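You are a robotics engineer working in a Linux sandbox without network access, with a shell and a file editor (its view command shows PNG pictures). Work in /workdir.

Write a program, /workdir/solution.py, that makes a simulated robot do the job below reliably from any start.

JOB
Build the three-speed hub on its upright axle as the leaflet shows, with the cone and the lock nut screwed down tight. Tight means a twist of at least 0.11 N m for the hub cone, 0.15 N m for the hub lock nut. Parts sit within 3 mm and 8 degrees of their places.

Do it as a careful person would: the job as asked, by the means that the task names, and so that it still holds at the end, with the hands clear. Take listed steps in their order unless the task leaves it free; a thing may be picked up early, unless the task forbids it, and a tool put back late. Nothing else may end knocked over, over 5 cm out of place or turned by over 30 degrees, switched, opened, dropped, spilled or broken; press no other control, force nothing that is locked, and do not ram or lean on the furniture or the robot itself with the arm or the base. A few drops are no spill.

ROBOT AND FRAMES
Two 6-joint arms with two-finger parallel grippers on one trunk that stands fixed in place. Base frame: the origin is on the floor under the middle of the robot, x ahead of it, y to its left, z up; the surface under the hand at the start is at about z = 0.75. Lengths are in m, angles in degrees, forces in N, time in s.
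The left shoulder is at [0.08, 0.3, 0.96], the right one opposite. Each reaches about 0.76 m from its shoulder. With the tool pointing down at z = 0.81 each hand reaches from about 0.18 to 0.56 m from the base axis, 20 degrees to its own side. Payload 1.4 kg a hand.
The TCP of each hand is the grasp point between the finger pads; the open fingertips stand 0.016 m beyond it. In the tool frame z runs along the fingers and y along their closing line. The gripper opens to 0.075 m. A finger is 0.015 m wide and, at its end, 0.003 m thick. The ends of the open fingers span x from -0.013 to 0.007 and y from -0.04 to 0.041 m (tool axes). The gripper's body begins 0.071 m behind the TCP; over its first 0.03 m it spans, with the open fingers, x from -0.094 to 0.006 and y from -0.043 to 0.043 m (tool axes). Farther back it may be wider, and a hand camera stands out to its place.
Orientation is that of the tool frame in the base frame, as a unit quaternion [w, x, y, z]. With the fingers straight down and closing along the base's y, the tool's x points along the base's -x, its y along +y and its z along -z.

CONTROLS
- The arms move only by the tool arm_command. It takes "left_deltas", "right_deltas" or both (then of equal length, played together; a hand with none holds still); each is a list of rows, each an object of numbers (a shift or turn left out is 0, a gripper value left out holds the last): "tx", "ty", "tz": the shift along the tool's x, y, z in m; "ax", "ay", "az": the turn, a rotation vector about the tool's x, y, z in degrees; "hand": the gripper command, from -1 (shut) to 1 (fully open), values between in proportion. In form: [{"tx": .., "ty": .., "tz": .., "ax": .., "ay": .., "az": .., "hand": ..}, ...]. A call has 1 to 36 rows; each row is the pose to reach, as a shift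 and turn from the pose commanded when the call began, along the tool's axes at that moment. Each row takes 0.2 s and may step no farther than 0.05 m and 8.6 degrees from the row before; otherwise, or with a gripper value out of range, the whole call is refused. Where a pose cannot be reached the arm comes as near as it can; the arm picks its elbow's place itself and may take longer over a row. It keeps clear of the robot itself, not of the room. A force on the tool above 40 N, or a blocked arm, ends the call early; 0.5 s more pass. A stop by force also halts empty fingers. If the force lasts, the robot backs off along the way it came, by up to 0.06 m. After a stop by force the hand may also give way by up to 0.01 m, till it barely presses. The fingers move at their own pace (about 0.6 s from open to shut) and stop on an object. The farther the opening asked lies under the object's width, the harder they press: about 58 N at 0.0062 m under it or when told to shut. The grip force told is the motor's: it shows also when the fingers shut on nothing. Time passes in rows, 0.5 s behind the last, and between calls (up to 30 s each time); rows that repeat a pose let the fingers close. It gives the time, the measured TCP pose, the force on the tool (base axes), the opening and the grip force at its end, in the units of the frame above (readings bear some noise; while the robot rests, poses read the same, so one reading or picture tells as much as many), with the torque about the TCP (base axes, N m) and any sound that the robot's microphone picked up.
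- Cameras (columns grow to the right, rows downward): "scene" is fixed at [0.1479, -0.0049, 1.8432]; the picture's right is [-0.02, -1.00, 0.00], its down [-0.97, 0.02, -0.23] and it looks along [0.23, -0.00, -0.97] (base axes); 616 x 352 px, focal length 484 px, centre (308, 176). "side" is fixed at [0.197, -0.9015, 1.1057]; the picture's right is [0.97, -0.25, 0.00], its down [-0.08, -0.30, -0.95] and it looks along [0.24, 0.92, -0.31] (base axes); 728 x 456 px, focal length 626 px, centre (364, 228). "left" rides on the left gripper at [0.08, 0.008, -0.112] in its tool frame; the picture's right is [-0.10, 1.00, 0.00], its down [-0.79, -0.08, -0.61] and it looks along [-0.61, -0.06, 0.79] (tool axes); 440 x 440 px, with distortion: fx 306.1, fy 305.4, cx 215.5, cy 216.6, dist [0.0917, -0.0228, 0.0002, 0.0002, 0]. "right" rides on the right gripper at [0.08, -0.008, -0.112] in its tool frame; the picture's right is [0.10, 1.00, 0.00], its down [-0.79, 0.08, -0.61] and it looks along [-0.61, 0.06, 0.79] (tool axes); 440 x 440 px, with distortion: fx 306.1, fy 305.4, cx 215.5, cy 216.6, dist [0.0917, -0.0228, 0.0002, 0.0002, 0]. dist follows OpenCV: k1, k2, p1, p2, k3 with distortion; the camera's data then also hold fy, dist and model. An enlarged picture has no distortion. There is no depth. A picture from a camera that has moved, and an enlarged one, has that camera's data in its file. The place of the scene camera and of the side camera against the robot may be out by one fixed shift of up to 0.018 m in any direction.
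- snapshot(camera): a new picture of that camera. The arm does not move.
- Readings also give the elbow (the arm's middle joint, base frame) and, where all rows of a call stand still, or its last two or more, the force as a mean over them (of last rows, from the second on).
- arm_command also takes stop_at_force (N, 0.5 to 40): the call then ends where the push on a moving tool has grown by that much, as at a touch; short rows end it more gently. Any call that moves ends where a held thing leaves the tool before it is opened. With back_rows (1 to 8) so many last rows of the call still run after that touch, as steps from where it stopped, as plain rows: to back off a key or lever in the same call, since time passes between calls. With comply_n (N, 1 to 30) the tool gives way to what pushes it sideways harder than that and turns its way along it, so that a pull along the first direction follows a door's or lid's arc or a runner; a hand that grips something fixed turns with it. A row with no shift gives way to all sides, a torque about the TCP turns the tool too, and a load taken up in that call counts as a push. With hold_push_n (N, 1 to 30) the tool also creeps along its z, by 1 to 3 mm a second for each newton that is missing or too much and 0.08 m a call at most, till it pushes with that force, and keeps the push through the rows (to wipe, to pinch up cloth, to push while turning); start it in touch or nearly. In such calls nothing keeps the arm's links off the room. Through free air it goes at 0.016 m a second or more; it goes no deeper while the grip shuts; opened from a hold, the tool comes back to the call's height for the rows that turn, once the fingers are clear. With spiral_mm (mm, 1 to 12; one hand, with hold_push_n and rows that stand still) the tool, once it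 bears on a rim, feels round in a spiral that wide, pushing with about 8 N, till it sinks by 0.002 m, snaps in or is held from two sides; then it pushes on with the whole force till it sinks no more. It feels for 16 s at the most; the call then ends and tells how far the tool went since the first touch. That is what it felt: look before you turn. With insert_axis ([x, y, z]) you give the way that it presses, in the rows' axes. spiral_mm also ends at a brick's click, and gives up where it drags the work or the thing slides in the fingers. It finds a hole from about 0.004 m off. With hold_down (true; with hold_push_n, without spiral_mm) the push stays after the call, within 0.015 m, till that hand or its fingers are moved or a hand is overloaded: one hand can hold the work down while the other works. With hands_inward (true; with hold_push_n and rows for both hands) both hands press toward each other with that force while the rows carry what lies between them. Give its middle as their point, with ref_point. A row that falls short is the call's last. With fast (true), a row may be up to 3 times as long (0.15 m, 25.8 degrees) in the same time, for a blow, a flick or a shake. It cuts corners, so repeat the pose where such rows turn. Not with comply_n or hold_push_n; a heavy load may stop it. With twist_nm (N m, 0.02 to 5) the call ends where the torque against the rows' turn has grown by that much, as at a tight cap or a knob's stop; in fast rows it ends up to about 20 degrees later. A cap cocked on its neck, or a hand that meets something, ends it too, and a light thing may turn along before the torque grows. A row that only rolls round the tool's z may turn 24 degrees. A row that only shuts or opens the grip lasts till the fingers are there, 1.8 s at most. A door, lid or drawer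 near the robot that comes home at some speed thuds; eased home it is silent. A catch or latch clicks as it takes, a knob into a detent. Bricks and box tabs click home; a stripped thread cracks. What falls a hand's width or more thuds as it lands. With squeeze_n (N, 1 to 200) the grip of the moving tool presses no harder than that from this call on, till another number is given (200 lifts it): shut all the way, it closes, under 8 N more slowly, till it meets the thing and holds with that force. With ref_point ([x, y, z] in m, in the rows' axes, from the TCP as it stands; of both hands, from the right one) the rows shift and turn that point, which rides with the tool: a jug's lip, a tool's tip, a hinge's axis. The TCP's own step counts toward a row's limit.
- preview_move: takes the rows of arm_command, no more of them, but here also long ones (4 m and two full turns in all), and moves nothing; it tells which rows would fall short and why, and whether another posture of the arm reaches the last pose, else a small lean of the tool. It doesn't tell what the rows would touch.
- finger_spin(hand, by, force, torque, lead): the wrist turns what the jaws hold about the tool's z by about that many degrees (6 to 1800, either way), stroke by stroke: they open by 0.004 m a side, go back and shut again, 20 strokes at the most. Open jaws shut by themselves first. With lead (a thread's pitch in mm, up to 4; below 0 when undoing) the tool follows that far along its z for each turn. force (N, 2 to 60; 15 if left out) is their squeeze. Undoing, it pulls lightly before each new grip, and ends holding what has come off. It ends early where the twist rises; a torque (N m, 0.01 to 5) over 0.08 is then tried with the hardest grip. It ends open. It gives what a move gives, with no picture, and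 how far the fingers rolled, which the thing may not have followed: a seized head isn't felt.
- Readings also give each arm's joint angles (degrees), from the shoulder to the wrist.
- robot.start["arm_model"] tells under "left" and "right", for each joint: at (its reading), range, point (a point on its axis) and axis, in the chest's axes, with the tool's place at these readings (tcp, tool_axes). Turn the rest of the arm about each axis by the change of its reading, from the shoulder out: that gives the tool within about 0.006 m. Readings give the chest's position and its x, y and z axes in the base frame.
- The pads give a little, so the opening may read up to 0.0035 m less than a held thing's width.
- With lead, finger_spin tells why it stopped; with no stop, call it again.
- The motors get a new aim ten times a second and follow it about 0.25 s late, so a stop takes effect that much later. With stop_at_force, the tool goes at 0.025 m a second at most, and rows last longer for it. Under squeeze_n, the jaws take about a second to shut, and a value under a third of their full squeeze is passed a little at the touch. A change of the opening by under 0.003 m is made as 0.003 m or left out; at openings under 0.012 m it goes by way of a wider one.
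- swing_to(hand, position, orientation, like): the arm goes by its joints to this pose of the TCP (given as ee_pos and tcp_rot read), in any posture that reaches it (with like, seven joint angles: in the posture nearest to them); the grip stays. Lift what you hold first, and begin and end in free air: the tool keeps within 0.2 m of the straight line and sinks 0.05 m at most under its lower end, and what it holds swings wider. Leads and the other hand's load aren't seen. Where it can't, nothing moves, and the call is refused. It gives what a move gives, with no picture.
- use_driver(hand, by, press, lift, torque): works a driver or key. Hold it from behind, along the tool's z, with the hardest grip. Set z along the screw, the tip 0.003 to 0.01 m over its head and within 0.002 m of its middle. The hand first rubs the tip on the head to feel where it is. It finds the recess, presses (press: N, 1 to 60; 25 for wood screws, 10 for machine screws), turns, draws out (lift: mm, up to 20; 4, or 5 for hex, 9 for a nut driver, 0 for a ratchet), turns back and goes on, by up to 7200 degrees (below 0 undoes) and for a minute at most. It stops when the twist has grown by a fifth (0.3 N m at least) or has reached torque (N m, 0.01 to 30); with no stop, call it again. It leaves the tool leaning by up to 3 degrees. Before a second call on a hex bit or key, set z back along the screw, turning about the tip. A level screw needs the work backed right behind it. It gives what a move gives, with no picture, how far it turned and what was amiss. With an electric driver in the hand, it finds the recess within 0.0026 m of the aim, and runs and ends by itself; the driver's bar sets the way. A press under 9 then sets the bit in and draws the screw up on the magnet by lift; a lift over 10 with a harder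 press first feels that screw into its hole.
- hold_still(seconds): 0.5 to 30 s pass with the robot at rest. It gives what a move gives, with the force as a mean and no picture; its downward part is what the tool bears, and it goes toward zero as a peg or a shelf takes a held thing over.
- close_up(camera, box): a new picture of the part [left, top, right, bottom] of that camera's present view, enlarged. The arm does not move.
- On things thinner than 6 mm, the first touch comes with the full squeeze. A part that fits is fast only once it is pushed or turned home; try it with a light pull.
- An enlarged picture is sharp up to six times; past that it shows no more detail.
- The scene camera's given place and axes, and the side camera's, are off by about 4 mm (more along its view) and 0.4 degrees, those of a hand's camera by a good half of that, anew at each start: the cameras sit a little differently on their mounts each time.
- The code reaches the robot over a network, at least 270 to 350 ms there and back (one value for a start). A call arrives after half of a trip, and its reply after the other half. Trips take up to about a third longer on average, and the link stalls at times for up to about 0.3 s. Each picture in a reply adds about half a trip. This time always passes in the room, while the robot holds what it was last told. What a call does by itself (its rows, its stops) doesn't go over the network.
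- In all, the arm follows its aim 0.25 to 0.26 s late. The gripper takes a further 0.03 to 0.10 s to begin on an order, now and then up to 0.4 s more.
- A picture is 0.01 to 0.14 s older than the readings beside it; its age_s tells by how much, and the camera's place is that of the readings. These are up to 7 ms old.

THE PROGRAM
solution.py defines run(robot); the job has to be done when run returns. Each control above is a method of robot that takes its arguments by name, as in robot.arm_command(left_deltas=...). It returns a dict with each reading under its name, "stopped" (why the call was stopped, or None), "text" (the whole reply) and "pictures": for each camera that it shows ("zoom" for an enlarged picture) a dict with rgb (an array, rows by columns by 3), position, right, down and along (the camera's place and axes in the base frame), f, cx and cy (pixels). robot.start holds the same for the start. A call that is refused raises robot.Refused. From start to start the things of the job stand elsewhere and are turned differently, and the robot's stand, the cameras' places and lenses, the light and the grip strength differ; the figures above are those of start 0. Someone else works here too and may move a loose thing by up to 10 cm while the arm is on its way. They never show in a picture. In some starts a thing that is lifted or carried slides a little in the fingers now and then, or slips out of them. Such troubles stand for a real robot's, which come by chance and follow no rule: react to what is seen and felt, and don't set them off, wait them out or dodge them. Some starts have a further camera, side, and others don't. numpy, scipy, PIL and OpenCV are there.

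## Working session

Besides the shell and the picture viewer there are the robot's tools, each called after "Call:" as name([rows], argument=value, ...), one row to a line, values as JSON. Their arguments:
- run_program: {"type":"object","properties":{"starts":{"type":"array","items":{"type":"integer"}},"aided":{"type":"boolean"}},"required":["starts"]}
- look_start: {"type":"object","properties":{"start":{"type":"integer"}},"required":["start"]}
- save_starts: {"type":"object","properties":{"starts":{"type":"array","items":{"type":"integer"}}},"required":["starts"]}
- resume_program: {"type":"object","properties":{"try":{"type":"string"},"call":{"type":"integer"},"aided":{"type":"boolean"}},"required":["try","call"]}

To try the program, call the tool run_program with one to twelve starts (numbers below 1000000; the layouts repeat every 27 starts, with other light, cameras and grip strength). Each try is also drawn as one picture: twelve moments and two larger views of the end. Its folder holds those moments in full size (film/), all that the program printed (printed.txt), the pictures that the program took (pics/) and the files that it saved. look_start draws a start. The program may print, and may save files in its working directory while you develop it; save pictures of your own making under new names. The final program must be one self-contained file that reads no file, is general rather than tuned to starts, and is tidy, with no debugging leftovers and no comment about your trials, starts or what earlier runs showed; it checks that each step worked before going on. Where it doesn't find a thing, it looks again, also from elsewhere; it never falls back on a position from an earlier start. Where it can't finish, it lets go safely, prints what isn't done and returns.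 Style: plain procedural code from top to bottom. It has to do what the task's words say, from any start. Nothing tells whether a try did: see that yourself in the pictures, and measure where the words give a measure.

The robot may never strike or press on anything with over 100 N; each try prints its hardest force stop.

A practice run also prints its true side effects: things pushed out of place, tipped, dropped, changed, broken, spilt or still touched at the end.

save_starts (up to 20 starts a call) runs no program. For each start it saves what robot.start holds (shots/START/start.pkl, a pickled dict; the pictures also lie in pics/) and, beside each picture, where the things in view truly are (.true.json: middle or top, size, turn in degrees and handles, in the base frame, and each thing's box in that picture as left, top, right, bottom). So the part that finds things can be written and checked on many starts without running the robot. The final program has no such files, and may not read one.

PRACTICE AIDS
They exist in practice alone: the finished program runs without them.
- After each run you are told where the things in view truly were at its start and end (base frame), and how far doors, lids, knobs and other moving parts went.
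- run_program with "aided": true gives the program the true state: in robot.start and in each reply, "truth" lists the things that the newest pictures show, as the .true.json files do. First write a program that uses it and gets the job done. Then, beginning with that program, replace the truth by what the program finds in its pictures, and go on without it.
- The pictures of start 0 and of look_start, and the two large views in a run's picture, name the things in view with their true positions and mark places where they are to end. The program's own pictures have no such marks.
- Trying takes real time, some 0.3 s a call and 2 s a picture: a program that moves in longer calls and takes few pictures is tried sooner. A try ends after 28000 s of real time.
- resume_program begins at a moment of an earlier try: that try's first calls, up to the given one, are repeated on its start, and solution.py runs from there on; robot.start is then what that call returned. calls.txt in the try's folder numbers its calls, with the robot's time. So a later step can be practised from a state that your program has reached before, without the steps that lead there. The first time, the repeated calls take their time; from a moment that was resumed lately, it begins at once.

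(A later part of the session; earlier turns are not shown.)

View /workdir/m.png

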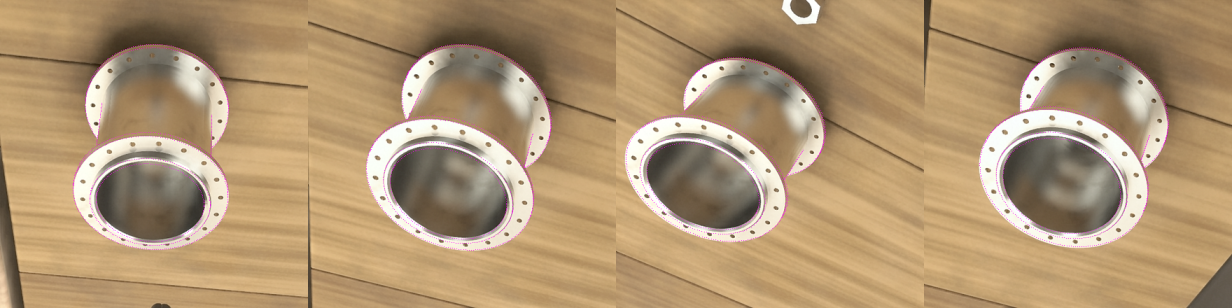

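```bash
cd /workdir; ls; wc -l src/*; diff -r src src_053 | head -400
```

```text
chk.py
dev.py
e1.py
e2.py
e3.py
e4.py
e5.py
e6.py
ed.py
fin.py
final.py
lay.py
lg.sh
lib0.py
log.txt
m.png
m2.png
mk.sh
mont.py
p1.py
p2.py
pics
runs
sh.sh
shapes0.py
shots
sm.sh
solution.py
src
src_025
src_027
src_030
src_032
src_034
src_040
src_041
src_045
src_052
src_053
st.py
start0
t1.py
t10.py
t11.py
t12.py
t13.py
t14.py
t15.py
t16.py
t17.py
t18.py
t19.py
t2.py
t20.py
t21.py
t22.py
t23.py
t24.py
t25.py
t26.py
t27.py
t28.py
t29.py
t3.py
t30.py
t31.py
t32.py
t33.py
t34.py
t35.py
t36.py
t37.py
t4.py
t40.py
t41.py
t42.py
t43.py
t44.py
t45.py
t5.py
t50.py
t51.py
t52.py
t53.py
t54.py
t55.py
t56.py
t57.py
t58.py
t59.py
t6.py
t60.py
t61.py
t62.py
t63.py
t64.py
t65.py
t66.py
t67.py
t68.py
t69.py
t7.py
t70.py
t71.py
t72.py
t73.py
t74.py
t75.py
t76.py
t77.py
t78.py
t79.py
t8.py
t80.py
t81.py
t82.py
t83.py
t84.py
t85.py
t86.py
t87.py
t88.py
t89.py
t9.py
tidy1.py
tmp
x1.py
x10.py
x11.py
x12.py
x13.py
x14.py
x15.py
x2.py
x3.py
x4.py
x5.py
x6.py
x7.py
x8.py
x9.py
zdev.py
   223 src/a_geom.py
   113 src/b_parts.py
   211 src/c_vision.py
   239 src/d_arm.py
   132 src/e_room.py
   105 src/f_survey.py
   316 src/g_search.py
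   330 src/h_plan.py
   599 src/i_handle.py
   280 src/k_main.py
  2548 total
diff -r src/b_parts.py src_053/b_parts.py
42c42
<                            grasp=middle, proper=None)
---
>                            proper=None)
60,70d59
< def tipped_shell(tilt, turn, level, width, depth):
<     """The shell as it may lie after a fall, and the turn that brings it to its next rest on the way to upright.
< 
<     Its flanges are too wide for the fingers, so they take the end at that level of its axis, reaching depth past it.
<     """
<     tipped = tipped_kind(SHELL, tilt)
<     tipped.grasp, _, z = apply(tipped.shape[0]["frame"], (0, 0, level))
<     tipped.turn, tipped.width, tipped.band = turn, width, (z - depth, z - depth + 8)
<     return tipped
< 
< 
97c86
<     slab(0, 4.3, 27.8, 25, edges="bs"), slab(4.3, 6.55, 36), slab(6.55, 62.3, 27.8, edges="s"), slab(62.3, 64.6, 36),
---
>     slab(0, 4.3, 27.8, edges="bs"), slab(4.3, 6.55, 36), slab(6.55, 62.3, 27.8, edges="s"), slab(62.3, 64.6, 36),
113d101
< TIPPED += [tipped_shell(180, 80, 0, 55.6, 4), tipped_shell(131, 41, -2.8, 55.6, 4), tipped_shell(90, 80, 83, 38.1, 10)]
diff -r src/g_search.py src_053/g_search.py
174,178c174,175
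< def odd_patches(job, view, apart, gripper, bulky):
<     """The places and widths of patches on the table that are neither wood nor anything known, the largest first.
< 
<     One that is not seen whole counts only if its area is over bulky.
<     """
---
> def odd_patches(job, view, apart, gripper):
>     """The places and widths of patches on the table that are neither wood nor anything known, the largest first."""
192c189
<         if near and area > max(45, 0.1 * width ** 2) and width < 190 and (area > bulky or not cut[labels == k].any()):
---
>         if near and area > max(45, 0.1 * width ** 2) and width < 190 and not cut[labels == k].any():
308,309c305
<             bulky = 3000 if SHELL in missing(job) and not mapping else np.inf
<             patches = [(place, width) for place, width in odd_patches(job, view, apart, gripper, bulky)
---
>             patches = [(place, width) for place, width in odd_patches(job, view, apart, gripper)
diff -r src/h_plan.py src_053/h_plan.py
63c63
<     foot = (kind.grasp, 0, low - min(0, rise))
---
>     foot = (kind.middle, 0, low - min(0, rise))
272,304d271
<     raise Lost(part, "lies where no hand can stand it up")
< 
< 
< def tilting(kind, hold, T, turn):
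<     """The tool's poses for tilting a part from pose T over its rim, which stays on the table. The pitch grows by turn."""
<     poses, step = [T @ hold], -turn / 12 * toward(yaw_of(T @ hold) + 90)
<     for _ in range(12):
<         foot = min(apply(T, kind.studs), key=lambda point: point[2])
<         T = pose(foot, step) @ pose(-foot) @ T
<         T = raised(T, TABLE - apply(T, kind.studs)[:, 2].min())
<         poses.append(T @ hold)
<     return poses
< 
< 
< def choose_tilting(job, part):
<     """How to take the tipped shell, by how much to tilt it, and the pose on the table from which that can be done."""
<     kind, ways = part.kind, []
<     for gap, arm, pitch, turn in product((FINGER_GAP, 2), job.arms, (-35, -30, -25, 0, 10, 45, 50), (kind.turn, -kind.turn)):
<         for cost, grip in best_grips(job, arm, part, part.pose, pitch, kind.grips, 2, gap) if -35 <= pitch + turn <= 55 else ():
<             hold = hold_of(kind, grip, pitch)
<             if lean_after(kind, hold, pitch + turn) < lean_after(kind, hold, pitch) - 30:
<                 ways.append(SimpleNamespace(cost=cost - gap + (turn < 0) + job.tried.count((arm.side, pitch)), arm=arm,
<                                             pitch=pitch, grip=grip, gap=gap, lowest=0.0, turn=turn))
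<     for way in sorted(ways, key=lambda way: way.cost)[:10]:
<         arm, hold = way.arm, hold_of(kind, way.grip, way.pitch)
<         solids = (*gripper_solids(WIDEST), WRIST_MOTOR, convex(apply(inverse(hold), kind.studs[::9])))
<         points = obstacles(job, arm, part, parking_pose(other_arm(job, arm)))
<         for spot in sorted(free_spots(job, part, 380, 40), key=lambda spot: abs(extent(arm, spot) - 320 - 0.5 * way.turn)):
<             way.at = pose((*spot, TABLE), (0, 0, bearing(arm, spot) - way.grip))
<             poses = tilting(kind, hold, way.at, way.turn)[::4]
<             if 0 < arm.outward * spot[1] < 290 and all(clearance(job, T, solids, points, floor=False) > 20 for T in poses):
<                 if all(reaches(arm, T) and reaches(arm, raised(T, 45)) for T in poses):
<                     return way
diff -r src/i_handle.py src_053/i_handle.py
40c40
<         pivot = inverse(arm.hold) @ pose((kind.grasp, 0, np.mean(kind.band)))
---
>         pivot = inverse(arm.hold) @ pose((kind.middle, 0, np.mean(kind.band)))
271,289d270
< 
< 
< def tilt_up(job, part):
<     """Tilts the tipped shell toward upright, with the table bearing its weight, and looks how it lies then."""
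<     way = choose_tilting(job, part)
<     arm = way.arm
<     note("TURNOVER", part.kind.name, arm.side, way.pitch, way.grip, way.gap, way.turn, way.at[:2, 3])
<     take(job, part, way)
<     make_room(job, arm, way.at @ arm.hold)
<     travel(job, arm, raised(way.at, 20) @ arm.hold)
<     lower(arm, -2, 6, press=7)
<     follow(arm, [raised(T, -2) for T in tilting(part.kind, arm.hold, way.at, way.turn) for _ in range(2)])
<     note("peek", arm)
<     part.pose, arm.held = held_pose(arm), None
<     set_fingers(arm, WIDEST)
<     move(arm, raised(arm.aim, 10) @ pose(-50 * UP), step=8, settle=0)
<     park(job, arm)
<     job.parts = [other for other in job.parts if other is not part]
<     search(job, apply(part.pose, part.kind.height / 2 * UP))
diff -r src/k_main.py src_053/k_main.py
60c60
<         return tilt_up(job, tipped[0]) if tipped[0].kind.proper is SHELL else stand_up(job, tipped[0])
---
>         return stand_up(job, tipped[0])
```

```bash
cd /workdir; cat src/h_plan.py; cat t89.py
```

```text
# ---------------------------------------------------------------- choosing how to hold a part

FINGER_GAP = 4.0
SWING_GAP = 7.5
OVER_BASE = 5.4  # the height at which the fingertips pass over the stand's base plate
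CROSSING = 150.0  # how far a hand may reach into the other's half
PITCHES = (0, 10, 20, 25, 30, 35, 40, 45, 50)
# The least and the best lean of the hand, where it takes more than usual to keep it off the axle.
LEANS = {LARGE_CAGE.name: (35, 45), DRIVER.name: (35, 45), BALL_RING.name: (50, 50), SPRING.name: (30, 43), CLUTCH.name: (30, 40),
         CARRIER.name: (25, 36), PLANET.name: (35, 40), GEAR_RING.name: (25, 32)}
TIP, SUN = (AXLE_TIP, 1.6), (SUN_TOP, 0.9)
# For each kind: the heights of its underside at which it has to be lined up, each with the millimetres allowed.
GATES = {LARGE_CAGE.name: (TIP, SUN), DRIVER.name: (TIP, SUN), BALL_RING.name: ((AXLE_TIP, 4), (54.4, 0.45)),
         SPRING.name: (TIP, SUN), CLUTCH.name: (TIP, SUN), CARRIER.name: (TIP, SUN), PLANET.name: ((99, 0.5),),
         GEAR_RING.name: ((AXLE_TIP, 4), (92, 0.7)), PLATE.name: (TIP, (99, 0.5)), PAWL.name: ((109, 0.5),),
         SHELL.name: ((AXLE_TIP, 4), (109, 1.5), (92, 0.7)), SMALL_CAGE.name: ((AXLE_TIP, 0.7),),
         CONE.name: ((AXLE_TIP, 0.6),), SPACER.name: ((AXLE_TIP, 0.7),), NUT.name: ((AXLE_TIP, 0.6),)}
# For each kind: the height of its underside when it is home.
SEATS = {LARGE_CAGE.name: 28.3, DRIVER.name: 29.6, BALL_RING.name: 38.4, SPRING.name: 54.7, CLUTCH.name: 63.4, CARRIER.name: 72,
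         PLANET.name: 79.7, GEAR_RING.name: 49.4, PLATE.name: 91.8, PAWL.name: 99.7, SHELL.name: 42.5, SMALL_CAGE.name: 121.7,
         CONE.name: 130, SPACER.name: 140.2, NUT.name: 148.2}
# Parts that fit closely round another part.
GUIDES = {BALL_RING.name: DRIVER, GEAR_RING.name: CARRIER, SHELL.name: GEAR_RING}
# The twists in N m at which screwing stops: well above tight, well below what harms the thread.
TWISTS = {CONE.name: 0.2, NUT.name: 0.26}
# Parts that go onto pins: the kind that carries the pins, and the seats in its frame.
PINNED = {PLANET.name: (CARRIER, PLANET_PINS), PAWL.name: (PLATE, [T @ spin(8) for T in PAWL_PINS]),
          PLATE.name: (CARRIER, [spin(angle) @ pose((0, 0, 20)) for angle in (0, 120, 240)])}


def fitted(job, kind):
    return [part for part in job.parts if part.kind is kind and part.fitted]


def lying(job, kind):
    return [part for part in job.parts if part.kind is kind and not part.fitted]


def above_seat(part):
    return part.pose[2, 3] - TABLE - SEATS[part.kind.name]


def free_pins(job, kind):
    """The part whose pins take this kind, and the free seats on it."""
    if kind.name not in PINNED:
        return None, []
    base, seats = PINNED[kind.name]
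    return fitted(job, base)[0], [seat for seat in seats if not any(part.seat is seat for part in fitted(job, kind))]


def width_of(kind, grip):
    return 8.0 if kind is PAWL and abs(wrap(grip, 180)) < 45 else kind.width


def hold_of(kind, grip, pitch, lowest=0.0):
    """The tool's pose in a part's frame: the pads' lowest corner at the foot of the band, the part amid the pads."""
    low, high = max(kind.band[0], lowest), kind.band[1]
    slope, rise = np.tan(np.radians(pitch)), 13 * np.sin(np.radians(pitch))
    level = min(5, (high - low) / 2 + 1) + min(0, rise)
    front = level / slope if level < rise else 13 * np.cos(np.radians(pitch)) + (level - rise) * np.tan(np.radians(30 - pitch))
    back = level / slope if level < 0 else -level * slope
    T = tool_pose((0, 0, 0), grip, pitch)
    foot = (kind.grasp, 0, low - min(0, rise))
    return pose(foot - toward(grip) * (front + back) / 2 - apply(T, (6, 0, 15))) @ T


def line_of_sight(arm):
    eye = arm.stated_mount[:3, 3]
    return convex(np.r_[box(*[(-3, 3)] * 3) + eye, box(*[(-5, 5)] * 3) + 0.3 * eye + (0, 0, 6)])


def failed_pick(arm, at, pitch):
    """What job.tried holds for each time that a hand failed to take a part from about there."""
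    return arm.side, pitch, *np.round(at[:2, 3] / 30)


def best_grips(job, arm, part, at, pitch, grips, most=1, gap=FINGER_GAP, lowest=0.0):
    """The grips by which the arm can take a part that lies at a pose, the most natural first, with their costs.

    The fingers come down with that gap to the part, no lower than lowest, and need about as much room on their outside.
    """
    if arm.outward * at[1, 3] < -CROSSING or job.tried.count(failed_pick(arm, at, pitch)) >= 2:
        return []
    points = obstacles(job, arm, part, parking_pose(other_arm(job, arm)))
    points = points[(np.linalg.norm(points[:, :2] - at[:2, 3], axis=1) < 230) & (points[:, 2] > TABLE + lowest - 0.3)]
    turns = {grip: abs(wrap(heading(at[:, 0]) + grip - bearing(arm, at[:3, 3]))) for grip in grips}
    found, sight = [], line_of_sight(arm)
    for grip in sorted((grip for grip in grips if turns[grip] < 115), key=turns.get):
        if len(found) >= most and turns[grip] / 40 > sorted(found)[most - 1][0]:
            break
        T = at @ hold_of(part.kind, grip, pitch, lowest)
        solids = gripper_solids(width_of(part.kind, grip) + 2 * gap) + ((WRIST_MOTOR,) if pitch < -5 else ())
        room = clearance(job, T, (sight,), points, floor=False) + 2
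        for height in (0, 15, 40, 80):
            room = min(room, clearance(job, raised(T, height), solids, points, floor=False)) if room > gap - 1.5 else room
        near_trunk = min(distance_to(TRUNK[0], apply(T, solid.corners)).min() for solid in solids) < 25
        if room > gap - 1.5 and reaches(arm, T) and reaches(arm, raised(T, 45)) and not (near_trunk and meets_body(arm, T)):
            found.append((turns[grip] / 40 + max(0, 10 - room) / 3 + stretch(arm, T) / 9, grip))
    return sorted(found)[:most]


def over_seat(job, kind, yaw, grip, height):
    """A part's pose at a height over its seat, when the hand holds it by grip and heads along yaw. Pins are on the near side."""
    T = spin(yaw - grip)
    if kind is PAWL:
        T = T @ inverse(PINNED[kind.name][1][0])
        T = pose(-T[:3, 3]) @ spin(yaw - grip)
    if kind is PLANET:
        T = pose(-np.hypot(*PLANET_PINS[0][:2, 3]) * toward(yaw)) @ T
    return pose((*job.stand[:2, 3], TABLE + height - T[2, 3])) @ T


def base_turn(job, kind, yaw, grip):
    """The least turn of the pins' bearer that brings a free seat under a part brought along yaw, and that seat."""
    base, seats = free_pins(job, kind)
    T = inverse(job.stand) @ over_seat(job, kind, yaw, grip, 0)
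    places = [inverse(job.stand) @ base.pose @ seat for seat in seats]
    pointer = 3 if kind is PLANET else 0
    turns = [wrap(heading(T[:, pointer]) - heading(place[:, pointer])) for place in places]
    best = int(np.argmin(np.abs(turns)))
    return turns[best], seats[best]


def turning_cost(job, kind, yaw, grip):
    """The cost of turning the pins' bearer for a part. For the plate it can't be turned: the gear ring covers it by then."""
    turn = abs(base_turn(job, kind, yaw, grip)[0]) if kind.name in PINNED else 0
    return 0 if turn <= 6 else np.inf if kind is PLATE else 1.5 + turn / 120


def over_hub(job, T, within=45):
    return np.linalg.norm(T[:2, 3] - job.stand[:2, 3]) < within


def off_hub(job, points):
    return points[np.linalg.norm(points[:, :2] - job.stand[:2, 3], axis=1) > 40]


def best_berths(job, arm, kind, pitch):
    """The headings along which the arm can bring a part to its seat, the best watched first, with their costs."""
    watcher, gates = other_arm(job, arm), GATES[kind.name]
    points, solids = off_hub(job, obstacles(job, arm, None, watcher.post)), gripper_solids(kind.width + 2 * FINGER_GAP)
    heights = gates[0][0] + 14, max(gates[-1][0] - 5, SEATS[kind.name])
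    natural, found = bearing(arm, job.stand[:3, 3]), []
    for yaw in natural + np.arange(-50, 51, 10):
        poses = [over_seat(job, kind, yaw, 90, height) @ hold_of(kind, 90, pitch) for height in heights]
        if all(reaches(arm, T) for T in poses) and min(clearance(job, T, solids, points) for T in poses) > 3:
            crossing = abs(yaw - yaw_of(watcher.post))
            found.append((abs(crossing - 55) / 20 + abs(yaw - natural) / 40 + stretch(arm, poses[0]) / 7, yaw))
    return sorted(found)


def choose_way(job, part, at, berths, gap=FINGER_GAP):
    """The cheapest way to take a part from a pose straight to its seat, or None."""
    kind, ways = part.kind, []
    lowest, liked = LEANS.get(kind.name, (20, 30))
    for arm in job.arms:
        for pitch in sorted((pitch for pitch in PITCHES if pitch >= lowest), key=lambda pitch: abs(pitch - liked)):
            if (arm.side, pitch) not in berths:
                berths[arm.side, pitch] = best_berths(job, arm, kind, pitch)
            least = abs(pitch - liked) / 8 + extent(arm, at[:3, 3]) / 400 + 0.7 * job.tried.count((arm.side, pitch))
            if not berths[arm.side, pitch] or any(way.cost < least + berths[arm.side, pitch][0][0] for way in ways):
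                continue
            grips = [90] if kind is PAWL else kind.grips
            ends = {grip: min((cost + turning_cost(job, kind, yaw, grip), yaw) for cost, yaw in berths[arm.side, pitch])
                    for grip in grips}
            grips = [grip for grip in grips if ends[grip][0] < np.inf]
            for cost, grip in best_grips(job, arm, part, at, pitch, grips, 6 if kind is PLATE else 1, gap):
                ways.append(SimpleNamespace(cost=least + cost + ends[grip][0], arm=arm, pitch=pitch, grip=grip, gap=gap,
                                            lowest=0.0, yaw=ends[grip][1]))
    return min(ways, key=lambda way: way.cost, default=None)


def awkward(kind):
    """The cost above which a part is rather moved to a better place first."""
    return 8 if kind.name in PINNED else 6


def free_spots(job, part, width=240, most=10):
    """Places on the table to put a part down between two grips, the roomiest and nearest to the robot's middle first."""
    points = obstacles(job, job.arms[0], part, pose((0, 0, 3000)))[:, :2]
    spots = [np.array([x, y]) for x in range(300, 481, 20) for y in job.stand[1, 3] + np.arange(-width, width + 1, 20)]
    rooms = [np.linalg.norm(points - spot, axis=1).min() - part.kind.radius for spot in spots]
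    costs = [np.hypot(spot[0] - 380, spot[1]) / 5 - min(room, 70) for spot, room in zip(spots, rooms)]
    chosen = []
    for k in np.argsort(costs, kind="stable"):
        if rooms[k] > 25 and tuple(spots[k]) not in job.tried and all(np.linalg.norm(spots[k] - other) > 55 for other in chosen):
            chosen.append(spots[k])
    return chosen[:most]


def picks(job, part, gap, lowest=0.0):
    """The ways in which a hand can take a part from the table, wherever it is to go."""
    most = 2 if part.kind is PAWL else 1
    for pitch, arm in product(PITCHES + (-10, -20, -25, -30), job.arms):
        least = abs(pitch) / 10 if lowest else abs(pitch - 20) / 15
        least += extent(arm, part.pose[:3, 3]) / 400 + 2 * job.tried.count((arm.side, pitch))
        for cost, grip in best_grips(job, arm, part, part.pose, pitch, part.kind.grips, most, gap, lowest):
            yield SimpleNamespace(cost=least + cost, arm=arm, pitch=pitch, grip=grip, gap=gap, lowest=lowest)


def choose_relay(job, part, berths, gap, limit):
    """A way to put a part down where it can be taken anew for its seat at a cost under the limit, or None."""
    kind, best = part.kind, None
    options = sorted(picks(job, part, gap), key=lambda pick: pick.cost)[:8]
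    for spot in free_spots(job, part):
        rated = set()
        for pick in options:
            for turn in (0, 30, -30, 60, -60, 90, -90):
                yaw = round((bearing(pick.arm, spot) + turn - pick.grip) / 15) * 15
                at, key = pose((*spot, TABLE), (0, 0, yaw)) @ pose((-kind.middle, 0, 0)), yaw % 360 if kind is PAWL else 0
                if key not in rated and best_grips(job, pick.arm, part, at, pick.pitch, [pick.grip]):
                    rated.add(key)
                    way = choose_way(job, part, at, berths, FINGER_GAP + 1.5)
                    if way and way.cost < limit:
                        best, limit = SimpleNamespace(**vars(pick), at=at, spot=tuple(spot)), way.cost
                        if limit < awkward(kind) - 2:
                            return best
    return best


def hemmed_in(job, part):
    """Tells whether a part lies so near the stand that the hub, as it will be when the part is due, keeps the fingers from it."""
    due = ORDER.index(part.kind)
    hub = [SimpleNamespace(kind=kind, pose=raised(job.stand, SEATS[kind.name])) for kind in ORDER[:due]]
    then = SimpleNamespace(**{**vars(job), "parts": hub + [other for other in job.parts if ORDER.index(other.kind) >= due]})
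    return over_hub(job, part.pose, 130) and not any(picks(then, part, 2.5))


def choose_rescue(job, part):
    """The best way to take a part away from the stand, if need be with a finger over its base plate; or None."""
    styles = ((0, FINGER_GAP, 0), (1, 2.5, 0), (2, FINGER_GAP, OVER_BASE),
              (2.5, 2.5, OVER_BASE), (3, 1.5, 0), (5, 1.5, OVER_BASE))
    options = [(pick.cost + cost, pick) for cost, gap, lowest in styles for pick in picks(job, part, gap, lowest)]
    return min(options, key=lambda option: option[0])[1] if options else None


def lean_after(kind, hold, pitch):
    """How far from upright a tipped part will be that is taken by a hold and brought to another pitch of the hand."""
    lean = lean_of(tool_pose((0, 0, 0), 0, pitch) @ inverse(hold) @ kind.shape[0]["frame"])
    return min(lean, 180 - lean) if kind.proper in REVERSIBLE else lean


def turnover_spot(job, part, way):
    """The tool's pose for setting a part down at the pitch way.end, with room to roll it on; or None."""
    arm, solids = way.arm, (*gripper_solids(part.kind.width + 2 * FINGER_GAP), WRIST_MOTOR)
    points, roll = obstacles(job, arm, part, parking_pose(other_arm(job, arm))), 30 * way.roll
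    for spot, turn in product(free_spots(job, part, 380, 40), (0, 30, -30, 60, -60, 90, -90)):
        at = tool_pose((*spot, TABLE + 15), bearing(arm, spot) + turn, way.end)
        poses = [pose(ahead * toward(yaw_of(at)) + up * UP) @ at for ahead, up in ((0, 0), (roll, 0), (0, 60))]
        if arm.outward * spot[1] > -CROSSING and all(clearance(job, T, solids, points, floor=False) > 6 for T in poses):
            if all(reaches(arm, T) for T in poses):
                return at
    return None


def choose_turnover(job, part):
    """How to take a tipped part, to what pitch to bring the hand, which way to roll the part then if at all, and where."""
    kind, ways = part.kind, []
    for gap, arm, pitch in product((FINGER_GAP, 2), job.arms, (-35, -30, -20, -10, 0, 30, 40, 50)):
        for cost, grip in best_grips(job, arm, part, part.pose, pitch, kind.grips, 2, gap):
            hold = hold_of(kind, grip, pitch)
            for end in (50, 40, -20, -30, -35):
                lean = lean_after(kind, hold, end)
                if lean < lean_after(kind, hold, pitch) - 55:
                    ways.append(SimpleNamespace(cost=cost + max(lean, 15) / 8 - gap + job.tried.count((arm.side, pitch)), arm=arm,
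                                                pitch=pitch, grip=grip, gap=gap, lowest=0.0, end=end,
                                                roll=np.sign(pitch - end) * (lean > 35)))
    for way in sorted(ways, key=lambda way: way.cost)[:20]:
        way.at = turnover_spot(job, part, way)
        if way.at is not None:
            return way
    raise Lost(part, "lies where no hand can stand it up")


def tilting(kind, hold, T, turn):
    """The tool's poses for tilting a part from pose T over its rim, which stays on the table. The pitch grows by turn."""
    poses, step = [T @ hold], -turn / 12 * toward(yaw_of(T @ hold) + 90)
    for _ in range(12):
        foot = min(apply(T, kind.studs), key=lambda point: point[2])
        T = pose(foot, step) @ pose(-foot) @ T
        T = raised(T, TABLE - apply(T, kind.studs)[:, 2].min())
        poses.append(T @ hold)
    return poses


def choose_tilting(job, part):
    """How to take the tipped shell, by how much to tilt it, and the pose on the table from which that can be done."""
    kind, ways = part.kind, []
    for gap, arm, pitch, turn in product((FINGER_GAP, 2), job.arms, (-35, -30, -25, 0, 10, 45, 50), (kind.turn, -kind.turn)):
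        for cost, grip in best_grips(job, arm, part, part.pose, pitch, kind.grips, 2, gap) if -35 <= pitch + turn <= 55 else ():
            hold = hold_of(kind, grip, pitch)
            if lean_after(kind, hold, pitch + turn) < lean_after(kind, hold, pitch) - 30:
                ways.append(SimpleNamespace(cost=cost - gap + (turn < 0) + job.tried.count((arm.side, pitch)), arm=arm,
                                            pitch=pitch, grip=grip, gap=gap, lowest=0.0, turn=turn))
    for way in sorted(ways, key=lambda way: way.cost)[:10]:
        arm, hold = way.arm, hold_of(kind, way.grip, way.pitch)
        solids = (*gripper_solids(WIDEST), WRIST_MOTOR, convex(apply(inverse(hold), kind.studs[::9])))
        points = obstacles(job, arm, part, parking_pose(other_arm(job, arm)))
        for spot in sorted(free_spots(job, part, 380, 40), key=lambda spot: abs(extent(arm, spot) - 320 - 0.5 * way.turn)):
            way.at = pose((*spot, TABLE), (0, 0, bearing(arm, spot) - way.grip))
            poses = tilting(kind, hold, way.at, way.turn)[::4]
            if 0 < arm.outward * spot[1] < 290 and all(clearance(job, T, solids, points, floor=False) > 20 for T in poses):
                if all(reaches(arm, T) and reaches(arm, raised(T, 45)) for T in poses):
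                    return way
    raise Lost(part, "lies where no hand can stand it up")


def swing_range(job, arm, part, pitch):
    """The widest run of headings along which the arm can hold a part that sits on the axle, with the other arm parked."""
    points, solids = obstacles(job, arm, part, parking_pose(other_arm(job, arm))), gripper_solids(part.kind.width + 2 * SWING_GAP)
    points = np.r_[off_hub(job, points), apply(job.stand, studs(AXLE[-1:]))]
    natural, ends = bearing(arm, part.pose[:3, 3]), []
    for sense in (-1, 1):
        angle = 0
        while abs(angle) <= 75:
            T = pose(part.pose[:3, 3]) @ hold_of(part.kind, natural + angle, pitch)
            if not reaches(arm, T, 5) or stretch(arm, T) > 17 or clearance(job, T, solids, points) < 4:
                break
            angle += 5 * sense
        ends.append(natural + angle - 5 * sense)
    return ends


def choose_swing(job, part, least=30):
    """The arm, the pitch and the headings for turning a part on the axle."""
    options = [(arm, pitch, *swing_range(job, arm, part, pitch)) for arm in job.arms for pitch in (25, 30, 35, 40, 45)]
    arm, pitch, low, high = max(options, key=lambda option: min(option[3] - option[2], 130) - option[1] / 2)
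    if high - low < least:
        raise Trouble(f"no arm can turn the {part.kind.name}")
    return SimpleNamespace(arm=arm, pitch=pitch, low=low, high=high)
exec(open('t76.py').read().split("if __name__")[0])
for k in TIPPED[-3:]: print(k.name,k.period,round(k.width,1),np.round(k.band,1),round(k.radius,1),round(k.height,1),round(k.grasp,1))
def note(tag,*a):
    if tag=='identify':
        view,parts=a; IM.append(overlay(view,[(p.kind.shape,inverse(view.eye)@p.pose,[]) for p in parts[:1]])); print('   ',['%s %.0f %.2f |'%(p.kind.name,lean_of(p.kind.shape[0]['frame']),p.score) for p in parts[:4]])
IM=[]
job=restore(R(),'runs/052_start437/cp_13.pkl'); job.tried=[]; parked(job)
job.parts=[p for p in job.parts if p.kind is not SHELL]
for n in (973,983,1011,1022):
    t=time.time(); part=identify(job,load('runs/052_start437',n,job.arms[0],0),KINDS+TIPPED[-3:]); print(round(time.time()-t,1),part.pose[:2,3],heading(part.pose[:,0]))
job.parts.append(part)
def show(job,part):
    t=time.time()
    try:
        w=choose_tilting(job,part); P=tilting(part.kind,hold_of(part.kind,w.grip,w.pitch),w.at,w.turn)
        print(w.arm.side,w.pitch,w.grip,w.gap,w.turn,round(w.cost,1),w.at[:2,3],P[0][:3,3].round(),P[-1][:3,3].round(),round(pitch_of(P[-1])),round(time.time()-t,1))
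    except Trouble as e: print(e, round(time.time()-t,1))
show(job,part)
for xy in ((205,-305),(220,-305),(300,-100),(600,-250),(650,-100)):
    part.pose=pose((*xy,750)); print(xy,end=' '); show(job,part)
for k in TIPPED[-2:]:
  for yaw in range(0,360,45):
    part.kind=k; part.pose=pose((400,-250,750),(0,0,yaw)); print(round(k.turn),yaw,end=' '); show(job,part)
cv2.imwrite('m.png',cv2.resize(np.hstack(IM),None,fx=.7,fy=.7,interpolation=cv2.INTER_AREA)[...,::-1])
```

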